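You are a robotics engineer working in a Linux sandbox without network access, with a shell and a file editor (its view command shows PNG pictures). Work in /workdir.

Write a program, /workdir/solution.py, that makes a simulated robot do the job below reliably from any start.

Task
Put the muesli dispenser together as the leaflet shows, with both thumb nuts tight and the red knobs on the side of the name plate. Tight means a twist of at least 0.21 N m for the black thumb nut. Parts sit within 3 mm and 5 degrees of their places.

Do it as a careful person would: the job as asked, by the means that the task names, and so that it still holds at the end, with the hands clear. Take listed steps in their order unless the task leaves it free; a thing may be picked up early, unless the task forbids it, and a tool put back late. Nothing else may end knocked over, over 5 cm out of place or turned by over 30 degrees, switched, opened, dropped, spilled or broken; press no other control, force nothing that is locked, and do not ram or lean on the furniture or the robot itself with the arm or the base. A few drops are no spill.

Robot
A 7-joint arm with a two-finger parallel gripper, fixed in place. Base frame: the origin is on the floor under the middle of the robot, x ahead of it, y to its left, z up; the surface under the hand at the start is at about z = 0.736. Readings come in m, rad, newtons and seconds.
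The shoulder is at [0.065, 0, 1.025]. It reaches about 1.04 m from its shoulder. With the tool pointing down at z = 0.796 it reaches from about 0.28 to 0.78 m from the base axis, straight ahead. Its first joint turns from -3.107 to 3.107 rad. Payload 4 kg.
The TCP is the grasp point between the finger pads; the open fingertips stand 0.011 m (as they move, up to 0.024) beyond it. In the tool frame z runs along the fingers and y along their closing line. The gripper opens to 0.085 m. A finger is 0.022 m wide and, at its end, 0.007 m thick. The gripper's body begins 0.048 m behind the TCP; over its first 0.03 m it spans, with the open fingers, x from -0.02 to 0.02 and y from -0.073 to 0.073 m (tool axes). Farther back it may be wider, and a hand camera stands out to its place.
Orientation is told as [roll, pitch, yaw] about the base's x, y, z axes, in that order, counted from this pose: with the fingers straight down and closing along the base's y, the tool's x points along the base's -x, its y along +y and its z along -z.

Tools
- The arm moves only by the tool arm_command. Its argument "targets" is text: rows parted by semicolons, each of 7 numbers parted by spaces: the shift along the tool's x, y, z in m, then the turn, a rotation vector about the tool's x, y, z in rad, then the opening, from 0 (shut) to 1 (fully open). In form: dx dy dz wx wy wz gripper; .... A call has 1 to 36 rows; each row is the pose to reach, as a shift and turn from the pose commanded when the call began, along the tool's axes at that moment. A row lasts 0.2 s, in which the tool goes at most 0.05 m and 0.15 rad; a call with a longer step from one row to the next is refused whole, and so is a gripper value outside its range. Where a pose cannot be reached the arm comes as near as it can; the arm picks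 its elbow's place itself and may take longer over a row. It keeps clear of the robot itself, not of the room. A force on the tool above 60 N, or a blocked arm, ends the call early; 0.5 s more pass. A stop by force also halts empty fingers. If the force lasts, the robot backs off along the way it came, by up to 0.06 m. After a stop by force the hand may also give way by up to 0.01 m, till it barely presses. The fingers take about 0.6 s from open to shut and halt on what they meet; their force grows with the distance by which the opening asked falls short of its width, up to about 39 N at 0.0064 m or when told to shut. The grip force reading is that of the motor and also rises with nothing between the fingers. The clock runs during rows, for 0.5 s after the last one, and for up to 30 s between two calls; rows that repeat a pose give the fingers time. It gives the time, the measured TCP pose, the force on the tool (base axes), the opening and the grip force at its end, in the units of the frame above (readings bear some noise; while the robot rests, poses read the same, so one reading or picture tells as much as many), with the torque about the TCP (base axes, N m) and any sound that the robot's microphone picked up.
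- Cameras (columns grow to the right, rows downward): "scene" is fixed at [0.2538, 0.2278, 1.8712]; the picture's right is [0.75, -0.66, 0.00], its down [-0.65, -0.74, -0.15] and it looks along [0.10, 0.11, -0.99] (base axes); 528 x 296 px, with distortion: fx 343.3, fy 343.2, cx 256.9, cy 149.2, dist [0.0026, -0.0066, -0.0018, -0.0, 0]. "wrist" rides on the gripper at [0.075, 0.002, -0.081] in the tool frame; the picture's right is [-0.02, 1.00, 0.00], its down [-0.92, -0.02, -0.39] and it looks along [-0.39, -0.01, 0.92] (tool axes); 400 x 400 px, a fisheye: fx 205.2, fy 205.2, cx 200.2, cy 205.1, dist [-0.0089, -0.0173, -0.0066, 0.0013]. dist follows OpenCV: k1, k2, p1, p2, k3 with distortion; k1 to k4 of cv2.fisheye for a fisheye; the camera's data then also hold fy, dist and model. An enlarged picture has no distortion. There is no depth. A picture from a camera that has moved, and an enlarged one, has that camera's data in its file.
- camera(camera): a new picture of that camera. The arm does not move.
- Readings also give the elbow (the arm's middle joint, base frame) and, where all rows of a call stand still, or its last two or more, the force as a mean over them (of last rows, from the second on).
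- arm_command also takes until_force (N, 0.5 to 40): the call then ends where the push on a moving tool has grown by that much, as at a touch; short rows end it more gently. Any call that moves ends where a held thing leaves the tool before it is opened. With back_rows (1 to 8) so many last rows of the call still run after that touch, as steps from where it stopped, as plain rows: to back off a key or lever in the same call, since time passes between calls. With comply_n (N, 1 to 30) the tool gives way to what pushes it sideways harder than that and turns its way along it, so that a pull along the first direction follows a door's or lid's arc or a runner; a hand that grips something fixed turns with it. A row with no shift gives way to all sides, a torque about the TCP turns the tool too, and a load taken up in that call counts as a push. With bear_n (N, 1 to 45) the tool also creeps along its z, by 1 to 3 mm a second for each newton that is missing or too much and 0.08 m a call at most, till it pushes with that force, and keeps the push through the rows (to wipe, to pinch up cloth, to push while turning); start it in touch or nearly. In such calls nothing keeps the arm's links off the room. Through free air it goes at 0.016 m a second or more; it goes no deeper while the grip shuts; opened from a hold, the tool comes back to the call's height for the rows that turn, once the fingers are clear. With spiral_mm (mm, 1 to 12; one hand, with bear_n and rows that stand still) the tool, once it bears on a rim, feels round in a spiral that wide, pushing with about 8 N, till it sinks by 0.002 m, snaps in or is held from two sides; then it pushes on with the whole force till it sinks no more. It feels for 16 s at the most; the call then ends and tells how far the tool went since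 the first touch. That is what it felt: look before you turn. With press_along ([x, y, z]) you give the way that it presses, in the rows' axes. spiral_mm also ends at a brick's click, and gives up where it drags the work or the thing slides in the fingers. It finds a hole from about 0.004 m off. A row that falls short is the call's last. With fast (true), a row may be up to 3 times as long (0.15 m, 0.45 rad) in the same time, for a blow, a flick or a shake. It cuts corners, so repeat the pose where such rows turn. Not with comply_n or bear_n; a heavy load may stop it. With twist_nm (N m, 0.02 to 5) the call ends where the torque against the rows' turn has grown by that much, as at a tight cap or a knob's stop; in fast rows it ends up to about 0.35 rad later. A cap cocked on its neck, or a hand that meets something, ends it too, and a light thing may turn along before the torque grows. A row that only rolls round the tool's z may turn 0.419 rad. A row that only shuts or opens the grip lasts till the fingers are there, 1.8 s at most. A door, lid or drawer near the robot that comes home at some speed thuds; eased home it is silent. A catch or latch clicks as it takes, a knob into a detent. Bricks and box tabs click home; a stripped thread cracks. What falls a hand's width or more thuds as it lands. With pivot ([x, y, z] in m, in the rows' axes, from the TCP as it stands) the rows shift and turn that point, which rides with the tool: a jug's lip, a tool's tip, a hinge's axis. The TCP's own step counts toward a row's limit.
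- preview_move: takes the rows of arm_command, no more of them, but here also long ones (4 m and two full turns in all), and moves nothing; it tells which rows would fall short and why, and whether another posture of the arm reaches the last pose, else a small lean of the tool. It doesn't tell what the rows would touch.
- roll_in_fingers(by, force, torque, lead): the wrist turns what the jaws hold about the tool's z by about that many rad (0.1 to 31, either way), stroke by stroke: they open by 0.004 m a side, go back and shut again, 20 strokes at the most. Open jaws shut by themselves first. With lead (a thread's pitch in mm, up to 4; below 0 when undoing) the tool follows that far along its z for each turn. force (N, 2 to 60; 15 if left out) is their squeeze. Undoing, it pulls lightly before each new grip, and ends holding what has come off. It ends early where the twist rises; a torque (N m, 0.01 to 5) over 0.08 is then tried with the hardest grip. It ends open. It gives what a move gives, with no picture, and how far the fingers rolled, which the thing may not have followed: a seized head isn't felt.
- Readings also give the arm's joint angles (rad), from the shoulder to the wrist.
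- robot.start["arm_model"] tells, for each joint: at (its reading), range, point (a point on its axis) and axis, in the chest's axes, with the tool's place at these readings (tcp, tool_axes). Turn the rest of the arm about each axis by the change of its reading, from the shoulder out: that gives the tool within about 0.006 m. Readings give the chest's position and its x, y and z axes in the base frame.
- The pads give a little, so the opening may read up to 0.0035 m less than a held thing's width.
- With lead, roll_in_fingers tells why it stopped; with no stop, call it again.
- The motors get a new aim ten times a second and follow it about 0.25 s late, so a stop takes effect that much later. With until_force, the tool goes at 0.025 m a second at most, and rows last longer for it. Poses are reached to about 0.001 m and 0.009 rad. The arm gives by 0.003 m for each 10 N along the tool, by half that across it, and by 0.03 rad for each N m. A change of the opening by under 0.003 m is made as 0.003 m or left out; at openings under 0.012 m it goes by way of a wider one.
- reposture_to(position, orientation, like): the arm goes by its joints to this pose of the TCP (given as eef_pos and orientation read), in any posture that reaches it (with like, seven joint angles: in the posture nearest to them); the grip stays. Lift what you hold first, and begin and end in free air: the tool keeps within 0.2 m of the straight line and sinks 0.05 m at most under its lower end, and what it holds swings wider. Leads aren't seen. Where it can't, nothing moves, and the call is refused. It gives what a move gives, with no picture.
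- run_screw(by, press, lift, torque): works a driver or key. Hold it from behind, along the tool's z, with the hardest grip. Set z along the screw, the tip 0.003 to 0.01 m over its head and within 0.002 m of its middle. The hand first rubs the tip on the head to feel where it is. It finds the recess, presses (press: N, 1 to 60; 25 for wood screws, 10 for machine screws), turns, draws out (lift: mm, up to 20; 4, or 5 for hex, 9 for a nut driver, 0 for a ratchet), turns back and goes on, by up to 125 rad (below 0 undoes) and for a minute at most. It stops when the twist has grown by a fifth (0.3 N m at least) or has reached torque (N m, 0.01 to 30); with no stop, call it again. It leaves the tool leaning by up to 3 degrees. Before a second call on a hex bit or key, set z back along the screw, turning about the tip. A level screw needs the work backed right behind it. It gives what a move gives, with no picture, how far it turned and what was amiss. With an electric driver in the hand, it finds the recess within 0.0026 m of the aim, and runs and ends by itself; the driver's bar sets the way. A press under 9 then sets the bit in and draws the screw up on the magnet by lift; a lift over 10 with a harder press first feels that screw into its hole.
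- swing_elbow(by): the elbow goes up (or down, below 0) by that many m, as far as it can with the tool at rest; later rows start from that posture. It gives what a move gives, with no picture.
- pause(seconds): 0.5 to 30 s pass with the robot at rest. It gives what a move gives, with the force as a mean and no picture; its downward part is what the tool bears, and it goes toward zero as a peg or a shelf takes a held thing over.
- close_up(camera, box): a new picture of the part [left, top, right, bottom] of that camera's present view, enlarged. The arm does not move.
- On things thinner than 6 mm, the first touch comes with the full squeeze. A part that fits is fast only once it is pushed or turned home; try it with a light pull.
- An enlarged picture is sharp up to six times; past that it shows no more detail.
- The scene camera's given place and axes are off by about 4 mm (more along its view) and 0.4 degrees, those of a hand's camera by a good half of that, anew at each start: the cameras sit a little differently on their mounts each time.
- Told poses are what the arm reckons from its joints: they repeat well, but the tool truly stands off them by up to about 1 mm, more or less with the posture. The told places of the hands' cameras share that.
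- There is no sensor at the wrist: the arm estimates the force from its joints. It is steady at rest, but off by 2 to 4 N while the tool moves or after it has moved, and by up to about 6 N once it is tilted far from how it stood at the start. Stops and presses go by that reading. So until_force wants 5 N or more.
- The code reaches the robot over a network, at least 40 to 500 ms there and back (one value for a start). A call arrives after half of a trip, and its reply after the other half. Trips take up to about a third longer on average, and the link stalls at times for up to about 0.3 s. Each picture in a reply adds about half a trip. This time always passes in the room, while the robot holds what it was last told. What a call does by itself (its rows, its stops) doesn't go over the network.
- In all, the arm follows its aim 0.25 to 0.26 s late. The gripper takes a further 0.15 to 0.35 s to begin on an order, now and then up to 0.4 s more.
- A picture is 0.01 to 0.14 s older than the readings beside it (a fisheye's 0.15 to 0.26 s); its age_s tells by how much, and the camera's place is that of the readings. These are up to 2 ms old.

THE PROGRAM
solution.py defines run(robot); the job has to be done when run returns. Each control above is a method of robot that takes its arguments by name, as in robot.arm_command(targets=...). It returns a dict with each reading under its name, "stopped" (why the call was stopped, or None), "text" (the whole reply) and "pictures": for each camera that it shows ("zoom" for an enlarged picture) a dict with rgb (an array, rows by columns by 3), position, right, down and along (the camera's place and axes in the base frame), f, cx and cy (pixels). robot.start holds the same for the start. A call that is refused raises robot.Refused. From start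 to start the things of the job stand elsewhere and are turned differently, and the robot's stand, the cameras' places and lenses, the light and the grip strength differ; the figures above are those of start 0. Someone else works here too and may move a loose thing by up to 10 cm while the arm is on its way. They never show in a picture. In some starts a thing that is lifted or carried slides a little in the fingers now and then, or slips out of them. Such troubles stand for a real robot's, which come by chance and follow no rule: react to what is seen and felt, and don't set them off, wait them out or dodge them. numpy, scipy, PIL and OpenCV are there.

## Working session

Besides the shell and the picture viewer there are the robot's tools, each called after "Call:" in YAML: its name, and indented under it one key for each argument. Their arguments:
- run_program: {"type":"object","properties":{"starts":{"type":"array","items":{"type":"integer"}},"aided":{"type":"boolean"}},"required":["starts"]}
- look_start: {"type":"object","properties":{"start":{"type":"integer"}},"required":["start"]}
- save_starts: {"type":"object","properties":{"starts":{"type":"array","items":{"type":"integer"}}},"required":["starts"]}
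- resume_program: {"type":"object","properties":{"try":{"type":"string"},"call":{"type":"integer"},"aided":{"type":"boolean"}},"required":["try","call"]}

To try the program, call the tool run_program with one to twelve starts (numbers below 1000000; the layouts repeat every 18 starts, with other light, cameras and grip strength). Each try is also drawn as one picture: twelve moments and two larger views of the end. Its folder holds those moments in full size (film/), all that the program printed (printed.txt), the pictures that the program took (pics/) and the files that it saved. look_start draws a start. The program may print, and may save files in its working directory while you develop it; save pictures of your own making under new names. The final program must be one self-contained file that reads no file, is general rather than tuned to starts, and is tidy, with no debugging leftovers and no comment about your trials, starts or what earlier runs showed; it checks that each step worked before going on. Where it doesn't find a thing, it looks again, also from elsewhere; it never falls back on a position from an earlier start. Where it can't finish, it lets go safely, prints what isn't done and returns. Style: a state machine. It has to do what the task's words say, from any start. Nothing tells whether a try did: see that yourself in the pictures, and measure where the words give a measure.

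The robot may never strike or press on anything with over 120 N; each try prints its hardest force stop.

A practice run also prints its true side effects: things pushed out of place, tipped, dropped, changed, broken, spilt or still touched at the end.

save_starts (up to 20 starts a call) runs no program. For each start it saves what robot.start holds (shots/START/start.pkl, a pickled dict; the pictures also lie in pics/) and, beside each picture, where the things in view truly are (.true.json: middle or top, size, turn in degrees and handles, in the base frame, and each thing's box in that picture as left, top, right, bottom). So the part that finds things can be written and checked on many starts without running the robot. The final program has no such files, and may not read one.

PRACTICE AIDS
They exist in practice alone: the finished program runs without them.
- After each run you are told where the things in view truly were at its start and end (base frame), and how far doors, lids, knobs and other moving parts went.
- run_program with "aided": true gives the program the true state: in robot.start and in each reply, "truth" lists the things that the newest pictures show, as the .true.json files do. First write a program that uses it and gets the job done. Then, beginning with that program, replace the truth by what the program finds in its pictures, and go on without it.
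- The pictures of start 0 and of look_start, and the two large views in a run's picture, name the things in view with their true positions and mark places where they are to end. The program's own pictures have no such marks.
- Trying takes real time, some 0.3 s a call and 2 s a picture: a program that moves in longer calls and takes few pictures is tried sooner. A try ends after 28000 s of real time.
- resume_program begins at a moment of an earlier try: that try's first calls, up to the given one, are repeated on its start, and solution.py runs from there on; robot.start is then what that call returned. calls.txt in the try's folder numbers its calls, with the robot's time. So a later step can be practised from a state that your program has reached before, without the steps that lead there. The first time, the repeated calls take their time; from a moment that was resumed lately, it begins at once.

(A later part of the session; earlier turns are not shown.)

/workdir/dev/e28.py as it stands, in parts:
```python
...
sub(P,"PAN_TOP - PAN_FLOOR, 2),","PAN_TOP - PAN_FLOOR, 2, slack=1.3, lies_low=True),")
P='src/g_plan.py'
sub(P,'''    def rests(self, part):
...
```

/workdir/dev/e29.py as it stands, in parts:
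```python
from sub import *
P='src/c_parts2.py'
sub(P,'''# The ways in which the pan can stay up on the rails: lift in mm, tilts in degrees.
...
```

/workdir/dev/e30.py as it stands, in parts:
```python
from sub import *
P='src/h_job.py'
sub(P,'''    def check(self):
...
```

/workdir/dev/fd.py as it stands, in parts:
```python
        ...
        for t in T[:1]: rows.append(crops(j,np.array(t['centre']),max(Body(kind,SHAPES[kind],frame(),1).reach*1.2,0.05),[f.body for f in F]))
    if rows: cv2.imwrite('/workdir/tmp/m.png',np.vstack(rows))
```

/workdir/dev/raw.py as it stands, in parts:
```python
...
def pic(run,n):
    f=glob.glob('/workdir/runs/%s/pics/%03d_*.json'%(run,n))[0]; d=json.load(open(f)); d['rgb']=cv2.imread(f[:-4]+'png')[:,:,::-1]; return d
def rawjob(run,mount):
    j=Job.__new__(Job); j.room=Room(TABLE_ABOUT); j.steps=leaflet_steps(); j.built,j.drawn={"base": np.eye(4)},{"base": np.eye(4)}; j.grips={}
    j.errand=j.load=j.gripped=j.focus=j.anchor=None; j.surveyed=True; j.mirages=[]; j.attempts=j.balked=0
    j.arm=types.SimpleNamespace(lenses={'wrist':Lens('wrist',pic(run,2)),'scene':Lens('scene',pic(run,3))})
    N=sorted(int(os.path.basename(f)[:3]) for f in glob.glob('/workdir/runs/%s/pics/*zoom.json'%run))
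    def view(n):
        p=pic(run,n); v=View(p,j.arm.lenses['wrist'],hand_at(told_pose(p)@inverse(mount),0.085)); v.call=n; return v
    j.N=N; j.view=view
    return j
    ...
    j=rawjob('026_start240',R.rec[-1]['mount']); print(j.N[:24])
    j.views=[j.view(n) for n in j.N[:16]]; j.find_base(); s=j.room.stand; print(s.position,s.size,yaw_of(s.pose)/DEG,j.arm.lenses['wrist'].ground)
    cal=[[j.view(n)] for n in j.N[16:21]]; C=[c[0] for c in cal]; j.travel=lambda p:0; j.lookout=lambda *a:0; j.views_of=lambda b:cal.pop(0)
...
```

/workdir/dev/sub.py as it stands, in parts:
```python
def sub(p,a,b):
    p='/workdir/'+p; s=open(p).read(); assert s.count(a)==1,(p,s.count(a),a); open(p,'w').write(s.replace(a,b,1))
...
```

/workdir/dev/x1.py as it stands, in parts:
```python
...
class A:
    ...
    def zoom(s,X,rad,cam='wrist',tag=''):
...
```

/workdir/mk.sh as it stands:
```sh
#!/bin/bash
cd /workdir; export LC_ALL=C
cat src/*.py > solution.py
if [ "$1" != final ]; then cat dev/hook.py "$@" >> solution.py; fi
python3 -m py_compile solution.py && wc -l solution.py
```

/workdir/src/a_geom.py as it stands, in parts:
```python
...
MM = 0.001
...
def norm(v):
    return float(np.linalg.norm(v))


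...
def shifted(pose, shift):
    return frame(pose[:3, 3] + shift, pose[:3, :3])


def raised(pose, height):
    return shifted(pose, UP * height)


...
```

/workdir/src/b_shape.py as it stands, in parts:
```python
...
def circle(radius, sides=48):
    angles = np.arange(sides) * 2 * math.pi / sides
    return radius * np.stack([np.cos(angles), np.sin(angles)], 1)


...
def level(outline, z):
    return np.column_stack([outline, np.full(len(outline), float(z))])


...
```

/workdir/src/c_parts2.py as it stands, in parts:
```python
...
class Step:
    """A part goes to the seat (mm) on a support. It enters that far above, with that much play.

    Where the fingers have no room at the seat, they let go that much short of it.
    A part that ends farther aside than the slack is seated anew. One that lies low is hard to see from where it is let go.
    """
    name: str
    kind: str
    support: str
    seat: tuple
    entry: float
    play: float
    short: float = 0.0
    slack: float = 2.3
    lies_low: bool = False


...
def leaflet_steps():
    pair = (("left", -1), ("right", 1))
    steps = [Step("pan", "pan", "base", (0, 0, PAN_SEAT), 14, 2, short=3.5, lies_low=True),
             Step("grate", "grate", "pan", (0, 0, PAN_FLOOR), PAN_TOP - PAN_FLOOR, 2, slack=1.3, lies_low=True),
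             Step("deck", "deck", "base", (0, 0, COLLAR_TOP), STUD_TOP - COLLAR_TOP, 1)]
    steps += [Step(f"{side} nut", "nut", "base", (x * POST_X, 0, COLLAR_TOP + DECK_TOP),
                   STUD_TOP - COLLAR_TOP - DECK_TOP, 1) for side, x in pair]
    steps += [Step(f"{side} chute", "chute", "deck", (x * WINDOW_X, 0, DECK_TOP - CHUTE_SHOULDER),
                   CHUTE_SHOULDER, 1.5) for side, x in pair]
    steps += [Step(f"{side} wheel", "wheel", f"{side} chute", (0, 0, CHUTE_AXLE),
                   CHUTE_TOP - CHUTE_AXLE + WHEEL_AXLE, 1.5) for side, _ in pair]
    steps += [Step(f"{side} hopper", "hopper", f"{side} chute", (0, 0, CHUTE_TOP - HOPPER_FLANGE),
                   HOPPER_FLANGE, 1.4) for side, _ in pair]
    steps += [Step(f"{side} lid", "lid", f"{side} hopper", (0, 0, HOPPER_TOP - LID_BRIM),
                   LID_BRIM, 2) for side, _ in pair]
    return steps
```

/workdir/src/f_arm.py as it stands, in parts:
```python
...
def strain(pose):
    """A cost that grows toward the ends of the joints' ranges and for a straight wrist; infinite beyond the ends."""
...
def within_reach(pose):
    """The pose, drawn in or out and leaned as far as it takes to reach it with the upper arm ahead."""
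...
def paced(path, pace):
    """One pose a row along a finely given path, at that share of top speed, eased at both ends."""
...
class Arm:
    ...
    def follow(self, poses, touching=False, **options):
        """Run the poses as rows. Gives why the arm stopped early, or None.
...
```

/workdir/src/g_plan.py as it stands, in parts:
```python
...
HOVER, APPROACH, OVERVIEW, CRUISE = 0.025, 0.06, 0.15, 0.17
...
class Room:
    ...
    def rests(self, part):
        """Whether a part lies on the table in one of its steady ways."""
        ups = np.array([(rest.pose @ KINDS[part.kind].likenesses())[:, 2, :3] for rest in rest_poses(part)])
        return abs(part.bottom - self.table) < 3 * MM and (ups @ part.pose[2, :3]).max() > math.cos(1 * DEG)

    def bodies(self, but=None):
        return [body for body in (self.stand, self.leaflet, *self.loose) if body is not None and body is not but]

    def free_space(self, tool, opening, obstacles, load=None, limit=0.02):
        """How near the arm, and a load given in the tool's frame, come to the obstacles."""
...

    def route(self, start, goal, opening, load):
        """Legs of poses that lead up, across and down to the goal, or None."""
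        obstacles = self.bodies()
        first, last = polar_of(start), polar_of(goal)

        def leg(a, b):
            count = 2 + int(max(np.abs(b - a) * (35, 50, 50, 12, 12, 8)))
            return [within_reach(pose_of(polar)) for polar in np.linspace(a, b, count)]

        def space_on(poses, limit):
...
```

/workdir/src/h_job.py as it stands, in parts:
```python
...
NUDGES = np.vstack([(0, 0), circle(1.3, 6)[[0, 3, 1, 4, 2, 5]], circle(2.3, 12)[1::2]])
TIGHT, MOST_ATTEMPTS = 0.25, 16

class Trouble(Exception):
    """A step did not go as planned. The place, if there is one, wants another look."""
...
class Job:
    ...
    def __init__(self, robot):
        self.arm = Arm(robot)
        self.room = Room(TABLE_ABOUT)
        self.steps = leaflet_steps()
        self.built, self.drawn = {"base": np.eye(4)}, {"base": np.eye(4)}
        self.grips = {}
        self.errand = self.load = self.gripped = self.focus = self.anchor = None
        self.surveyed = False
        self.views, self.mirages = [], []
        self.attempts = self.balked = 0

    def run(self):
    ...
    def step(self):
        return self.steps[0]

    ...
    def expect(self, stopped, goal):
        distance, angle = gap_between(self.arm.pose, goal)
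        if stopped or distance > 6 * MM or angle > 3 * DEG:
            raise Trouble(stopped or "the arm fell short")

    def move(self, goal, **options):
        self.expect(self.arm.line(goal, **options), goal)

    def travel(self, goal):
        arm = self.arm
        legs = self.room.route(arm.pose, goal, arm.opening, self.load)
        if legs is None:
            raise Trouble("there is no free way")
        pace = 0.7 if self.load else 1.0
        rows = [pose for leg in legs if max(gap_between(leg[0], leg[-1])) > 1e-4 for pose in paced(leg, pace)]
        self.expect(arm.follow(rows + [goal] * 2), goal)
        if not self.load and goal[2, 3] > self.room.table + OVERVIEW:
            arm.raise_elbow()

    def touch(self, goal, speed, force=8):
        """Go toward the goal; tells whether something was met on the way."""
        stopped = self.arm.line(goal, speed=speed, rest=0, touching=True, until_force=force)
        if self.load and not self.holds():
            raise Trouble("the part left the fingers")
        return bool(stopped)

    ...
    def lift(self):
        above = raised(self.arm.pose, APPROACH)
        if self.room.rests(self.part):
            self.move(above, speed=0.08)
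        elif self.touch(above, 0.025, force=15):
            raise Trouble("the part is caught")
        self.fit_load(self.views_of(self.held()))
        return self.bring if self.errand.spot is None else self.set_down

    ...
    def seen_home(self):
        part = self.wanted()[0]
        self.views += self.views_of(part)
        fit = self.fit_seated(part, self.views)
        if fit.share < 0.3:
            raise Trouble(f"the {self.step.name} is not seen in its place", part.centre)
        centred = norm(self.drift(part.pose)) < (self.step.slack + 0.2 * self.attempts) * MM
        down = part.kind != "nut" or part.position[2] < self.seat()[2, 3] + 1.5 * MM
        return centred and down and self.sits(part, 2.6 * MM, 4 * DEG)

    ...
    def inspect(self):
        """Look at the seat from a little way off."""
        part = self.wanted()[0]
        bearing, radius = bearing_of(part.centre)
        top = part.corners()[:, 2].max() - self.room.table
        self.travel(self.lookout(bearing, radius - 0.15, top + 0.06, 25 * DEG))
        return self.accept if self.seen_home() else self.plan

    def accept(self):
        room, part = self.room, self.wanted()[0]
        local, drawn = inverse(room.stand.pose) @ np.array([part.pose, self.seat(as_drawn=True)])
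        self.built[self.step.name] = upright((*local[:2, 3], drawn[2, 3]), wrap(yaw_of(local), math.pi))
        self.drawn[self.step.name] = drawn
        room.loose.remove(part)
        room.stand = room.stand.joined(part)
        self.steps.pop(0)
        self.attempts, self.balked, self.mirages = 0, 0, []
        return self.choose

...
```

```bash
cd /workdir/dev; cat > rawm.py <<'EOF'
from raw import *
run=sys.argv[1]; a,b=int(sys.argv[2]),int(sys.argv[3]); st=int(sys.argv[4]) if len(sys.argv)>4 else 1
N=sorted(int(os.path.basename(f)[:3]) for f in glob.glob('/workdir/runs/%s/pics/*zoom.json'%run)); N=[n for n in N if a<=n<=b]
ims=[]; last=None
for n in N:
    p=pic(run,n)
    if st>1 and last is not None and norm(np.array(p['position'])-last)<0.002: continue
    last=np.array(p['position']); im=cv2.resize(np.ascontiguousarray(p['rgb'][:,:,::-1]),(200,200))
    cv2.putText(im,'%d %s'%(n,(last*100).round().astype(int)),(2,12),0,0.42,(0,255,255),1); ims.append(im)
while len(ims)%8: ims.append(ims[0]*0)
cv2.imwrite('/workdir/tmp/m.png',np.vstack([np.hstack(ims[k:k+8]) for k in range(0,len(ims),8)])); print(len(ims))
EOF
python3 rawm.py 030_start270 490 640 2
```

```text
40
```

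View /workdir/tmp/m.png

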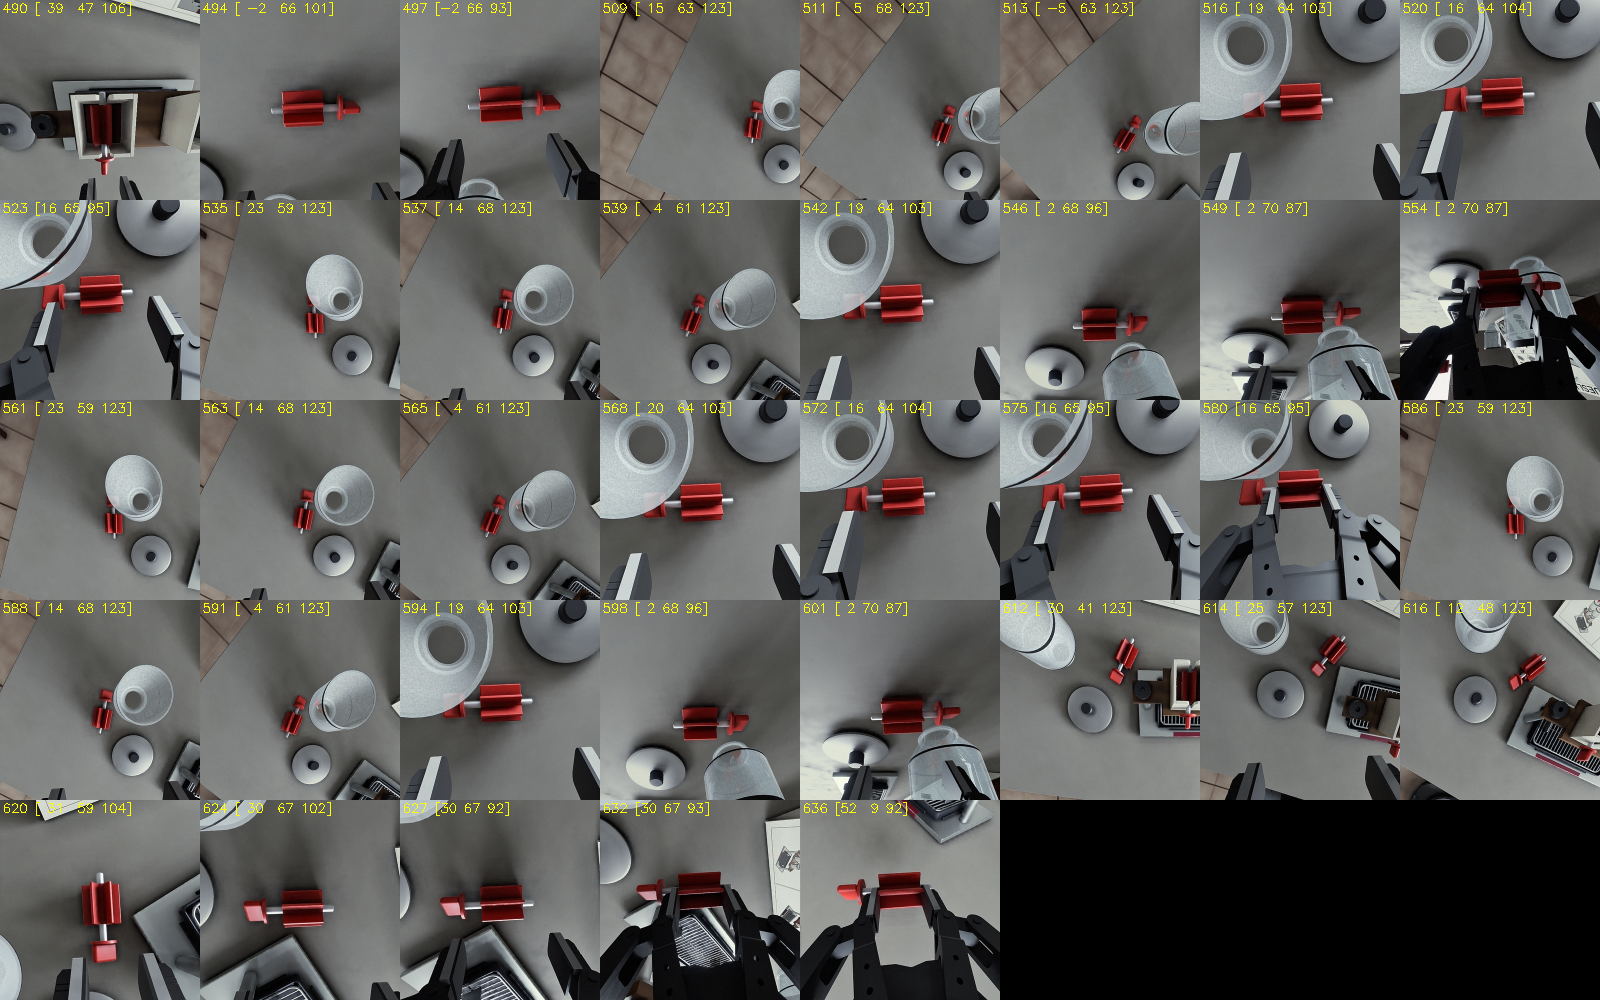

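```bash
cd /workdir && cat > dev/e31.py <<'EOF'
from sub import *
P='src/g_plan.py'
sub(P,'''    def route(self, start, goal, opening, load):
''','''    def way_out(self, tool, opening, load):
        """Poses that lead up from a tool pose, and first aside if something overhangs."""
        def space(shift):
            if strain(raised(shifted(tool, shift), APPROACH)) == math.inf:
                return -1.0
            poses = [raised(shifted(tool, shift), height) for height in np.arange(0.01, 0.17, 0.03)]
            return min(self.free_space(pose, opening, self.bodies(), load, 3 * MM) for pose in [shifted(poses[0], -shift / 2)] + poses)

        shifts = level(np.vstack([(0, 0), circle(0.03, 8), circle(0.06, 8)]), 0)
        aside = shifted(tool, shifts[0] if space(shifts[0]) > 2 * MM else max(shifts, key=space))
        return [tool, raised(tool, 0.01), raised(aside, 0.01), raised(aside, APPROACH)]

    def route(self, start, goal, opening, load):
''')
P='src/h_job.py'
sub(P,'''        legs = self.room.route(arm.pose, goal, arm.opening, self.load)
        if legs is None:
            raise Trouble("there is no free way")
''','''        legs = self.room.route(arm.pose, goal, arm.opening, self.load)
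        if legs is None and self.load:
            self.move_out()
            legs = self.room.route(arm.pose, goal, arm.opening, self.load)
        if legs is None:
            raise Trouble("there is no free way")
''')
sub(P,'''    def travel(self, goal):
''','''    def move_out(self):
        path = self.room.way_out(self.arm.pose, self.arm.opening, self.load)
        self.expect(self.arm.follow(paced(path, 0.35) + path[-1:]), path[-1])

    def travel(self, goal):
''')
sub(P,'''        above = raised(self.arm.pose, APPROACH)
        if self.room.rests(self.part):
            self.move(above, speed=0.08)
        elif self.touch(above, 0.025, force=15):
''','''        if self.room.rests(self.part):
            self.move_out()
        elif self.touch(raised(self.arm.pose, APPROACH), 0.025, force=15):
''')
sub(P,"TIGHT, MOST_ATTEMPTS = 0.25, 16","TIGHT, MOST_ATTEMPTS = 0.25, 30")
sub(P,"        self.attempts = self.balked = 0\n","        self.attempts = self.balked = self.reseated = 0\n")
sub(P,"< (self.step.slack + 0.2 * self.attempts) * MM","< (self.step.slack + 0.25 * self.reseated) * MM")
sub(P,'''        return self.accept if self.seen_home() else self.plan
''','''        if self.seen_home():
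            return self.accept
        self.reseated += 1
        return self.plan
''')
sub(P,"self.attempts, self.balked, self.mirages = 0, 0, []","self.attempts, self.balked, self.reseated, self.mirages = 0, 0, 0, []")
P='src/c_parts2.py'
sub(P,"slack: float = 2.3","slack: float = 2.5")
sub(P,"slack=1.3","slack=1.5")
EOF
(cd dev && python3 e31.py); cat dev/drop.py; cat dev/drops.py | head -30; cat dev/mc4.py | head -60; grep -n "def shifted\|def raised\|def level" -A4 src/*.py
```

```text
# development only: lets parts fall on purpose to exercise the recovery, and skips steps that fail
MOST_CALLS, MOST_TROUBLES, THREAD_TURN, MOST_ATTEMPTS = 1400, 99, 1.0, 9
DROP = dict(pan=0.4, grate=0.4, deck=0.4, nut=0.5, chute=0.6, wheel=0.6, hopper=0.8, lid=0.7)
_D = dict(done=set(), rng=None)
_travel = Job.travel
def _tr(s, goal):
    if _S['state'] == 'bring' and s.step.name not in _D['done']:
        _D['done'].add(s.step.name); rng = _D['rng'] = _D['rng'] or np.random.default_rng(int(s.room.table * 1e7))
        if rng.random() < DROP.get(s.step.kind, 0):
            share = 0 if rng.random() < 0.4 else rng.uniform(0.2, 0.85)
            rows = [p for leg in s.room.route(s.arm.pose, goal, s.arm.opening, s.load) if max(gap_between(leg[0], leg[-1])) > 1e-4 for p in paced(leg, 0.7)]
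            s.arm.follow(rows[:int(share * len(rows))]); h = s.held()
            L('## DROP', s.step.name, 'share %.2f height %.0f at' % (share, (h.bottom - s.room.table) * 1e3), h.centre * 1e3)
            s.arm.grip(s.grip.width + 0.012); s.arm.grip(0); raise Trouble('test drop')
    _travel(s, goal)
Job.travel = _tr
_seen_home = Job.seen_home
Job.seen_home = lambda s: s.step.kind == 'nut' or _seen_home(s)
_finish = Job.finish
def finish(s):
    if not s.steps or s.step.kind == 'deck' or not s.grips: return _finish(s)
    L('## SKIP', s.step.name); s.empty_hand(); gone = [s.step.name]
    for st in s.steps:
        if st.support in gone: gone.append(st.name)
    s.steps = [st for st in s.steps if st.name not in gone]
    for b in sorted(s.room.loose, key=lambda b: s.room.rests(b) and lean_of(b.pose) < 0.1):
        if sum(o.kind == b.kind for o in s.room.loose) > sum(st.kind == b.kind for st in s.steps):
            s.room.loose.remove(b); _D.setdefault('left', []).append(b)
    s.attempts, s.focus = 0, None
    return s.choose
Job.finish = finish
_bodies = Room.bodies
Room.bodies = lambda s, but=None: _bodies(s, but) + _D.get('left', [])
import re,glob,sys,numpy as np
rows=[]
for f in sorted(sum([glob.glob(f'/workdir/runs/{p}/log.txt') for p in sys.argv[2:]],[])):
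    Ls=open(f).read().split('\n')
    for i,l in enumerate(Ls):
        m=re.match(r'## DROP (.*) share (\S+) height (\S+) at \[(.*)\]',l)
        if not m: continue
        name=m.group(1);k=name.split()[-1];p=np.array(m.group(4).split(),float);res='?';q=None;tilt=None
        for l2 in Ls[i+1:]:
            n=re.match(r'## NEWPLACE %s \[(.*)\] yaw \S+ tilt (\S+)'%k,l2)
            if n and q is None: q=np.array(n.group(1).split(),float);tilt=n.group(2)
            if l2.startswith('## SKIP'): res='FAIL';break
            if 'ACCEPT' in l2: res='ok';break
        rows.append((k,int(m.group(3)),f.split('/')[-2],name,res,None if q is None else int(np.linalg.norm((q-p)[:2])),tilt))
for r in sorted(rows,key=lambda r:r[:2]):
    if r[0] in sys.argv[1]: print(*r)
import collections
print(collections.Counter((r[0],r[4]) for r in rows))
from mc3 import *
kind=sys.argv[2]
for name,step,tb,j,part in cases(kind,KINDS[kind].rests[:2 if kind=="lid" else 3] or [(0,0,0)],int(sys.argv[1])):
    ob=j.room.bodies(but=part)
    cl=[min(((clearance(part.at(raised(part.pose,h)),[b])*1e3,b.kind) for b in ob)) for h in np.arange(0.01,0.25,0.01)]
    if min(cl)[0]<0.5: print(name,step,tb,j.room.stand.local(part.centre).round(),[(i+1,round(c[0]),c[1]) for i,c in enumerate(cl) if c[0]<0.5])
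src/a_geom.py:67:def shifted(pose, shift):
src/a_geom.py-68-    return frame(pose[:3, 3] + shift, pose[:3, :3])
src/a_geom.py-69-
src/a_geom.py-70-
src/a_geom.py:71:def raised(pose, height):
src/a_geom.py-72-    return shifted(pose, UP * height)
src/a_geom.py-73-
src/a_geom.py-74-
src/a_geom.py-75-def swung(pose, point, angle):
--
src/b_shape.py:22:def level(outline, z):
src/b_shape.py-23-    return np.column_stack([outline, np.full(len(outline), float(z))])
src/b_shape.py-24-
src/b_shape.py-25-
src/b_shape.py-26-def along_line(corners, spacing, closed=False):
```

```bash
cd /workdir/dev && cat mc3.py | head -50; ls -d ../runs/02[0-5]*/rec.pkl | wc -l
```

```text
from mc import *
def ways(j,e):
    room,g,part=j.room,e.grip,e.part; tool=part.pose@g.pose
    a,b=[within_reach(g.drawn_off(tool,h)) for h in (OVERVIEW,APPROACH)]
    br,r=bearing_of(part.centre); s=within_reach(pose_of([br,0.45,room.table+0.45,0,-0.26,0]))
    if room.route(s,a,0.085,None) is None: return '1'
    if room.route(a,b,g.gape,None) is None: return '2'
    if gap_between(b,g.drawn_off(tool,APPROACH))[0]>0.004: return 'd'
    room.loose.remove(part); load=part.at(inverse(g.shut.pose))
    goal=raised(e.spot,0.03) if e.spot is not None else raised(j.seat()@e.turned,j.entry+HOVER)
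    ok=room.route(raised(tool,APPROACH),within_reach(goal@g.shut.pose),g.width,load); room.loose.append(part)
    if ok is None: return '3'
    if e.spot is not None:
        old=part.pose; part.pose=e.spot; t=g.drawn_off(e.spot@g.shut.pose,0.05); ok=room.route(within_reach(t),s,g.gape,None); part.pose=old
        if ok is None: return '4'
    return ''
if __name__=='__main__':
  for kind in sys.argv[2:]:
    c=Counter(); t0=time.time()
    for name,step,tb,j,part in cases(kind,KINDS[kind].rests[:2 if kind=="lid" else 3] or [(0,0,0)],int(sys.argv[1])):
        seq=''; keep=[(b,b.pose) for b in j.room.loose]
        for _ in range(5):
            e=next(filter(None,j.errands([part])),None)
            seq+='X' if not e else ways(j,e)+('D' if e.spot is None else 'r' if e.part is not part else 'u' if min(map(lean_of,e.spot@KINDS[kind].likenesses()))<0.1 else 'o')
            if seq[-1] in 'XD': break
            e.part.pose=e.spot
        for b,p in keep: b.pose=p
        c[tb,seq+('' if seq[-1]=='D' else name[-3:])]+=1
    print(kind,' '.join('%s:%s=%d'%(''.join(str(k[0]).split()),k[1],v) for k,v in sorted(c.items())),'t%.0f'%(time.time()-t0),flush=True)
48
```

```bash
cd /workdir/dev && cat mc.py; python3 - <<'EOF'
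s=open('mc3.py').read()
s=s.replace("ok=room.route(raised(tool,APPROACH),within_reach(goal@g.shut.pose),g.width,load); room.loose.append(part)","out=room.way_out(tool,g.width,load)[-1]; ok=room.route(out,within_reach(goal@g.shut.pose),g.width,load); room.loose.append(part)")
s=s.replace("    return ''\n","    return 's' if norm((out-tool)[:2,3])>0.01 else ''\n")
open('mc3.py','w').write(s)
EOF
(timeout 550 python3 mc3.py 4 wheel nut > ../tmp/a.txt & timeout 550 python3 mc3.py 3 lid chute > ../tmp/b.txt; wait); cat ../tmp/a.txt ../tmp/b.txt
```

```text
from rp import *
from collections import Counter
RUNS=['018_start%d'%n for n in (131,133,135,136,137,139,140,141,142,143)]+['016_start%d'%n for n in (108,109,110,111,112,114,116)]
def cases(kind,turns,per):
    rng=np.random.default_rng(1)
    for name in RUNS:
        step=kind if kind in('pan','grate','deck') else rng.choice(['left ','right '])+kind
        f='/workdir/tmp/job_%s_%s.pkl'%(name,step.replace(' ','_')); j=job_at(name,step); j.R=None
        part=j.wanted()[0]; a,b=part.position.copy(),j.seat()[:3,3]; ob=j.room.bodies(but=part)
        for _ in range(per):
            tb=turns[rng.integers(len(turns))]
            while True:
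                p=a+(b-a)*max(rng.uniform(-0.4,1),0)+rng.normal(0,0.06,3); p[2]=j.room.table
                part.pose=upright(p,rng.uniform(0,6.3))@resting(part,tb).pose
                if clearance(part,ob)>0.5*MM and min(clearance(o,[part]) for o in ob)>0.5*MM: break
            yield name,step,tb,j,part
if __name__=='__main__':
  for kind in sys.argv[2:]:
    c=Counter(); t0=time.time(); bad=[]
    for name,step,tb,j,part in cases(kind,[(0,0,0),*KINDS[kind].rests[:3 if kind=='wheel' else 1 if kind=='lid' else 2]],int(sys.argv[1])):
        e=next(filter(None,j.errands([part])),None)
        r='none' if not e else 'direct' if e.spot is None else 'room' if e.part is not part else 'up' if min(map(lean_of,e.spot@KINDS[kind].likenesses()))<0.1 else 'other'
        c[tb,r]+=1
        if not e: bad.append('   %s %s r %.2f %s'%(name[-3:],tb,bearing_of(part.centre)[1],why(j,part,APPROACH,j.grips[kind],j.room.bodies(but=part))))
    print(kind,' '.join('%s:%s=%d'%(''.join(str(k[0]).split()),k[1],v) for k,v in sorted(c.items())),'t%.0f'%(time.time()-t0)); print('\n'.join(b[:150].replace("'","") for b in bad[:7]),flush=True)
wheel (0,-60,0):ouD=6 (0,-60,0):souD=1 (0,-60,0):uD=13 (0,60,0):ouD=7 (0,60,0):rouD=1 (0,60,0):souD=1 (0,60,0):uD=21 (0,90,0):ouD=2 (0,90,0):uD=16 t268
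```

```bash
cd /workdir/dev && (nohup python3 mc3.py 3 nut lid > ../tmp/a.txt 2>&1 &) ; (nohup python3 mc3.py 3 chute hopper > ../tmp/b.txt 2>&1 &); cd ..; ./mk.sh
```

```text
2478 solution.py
```

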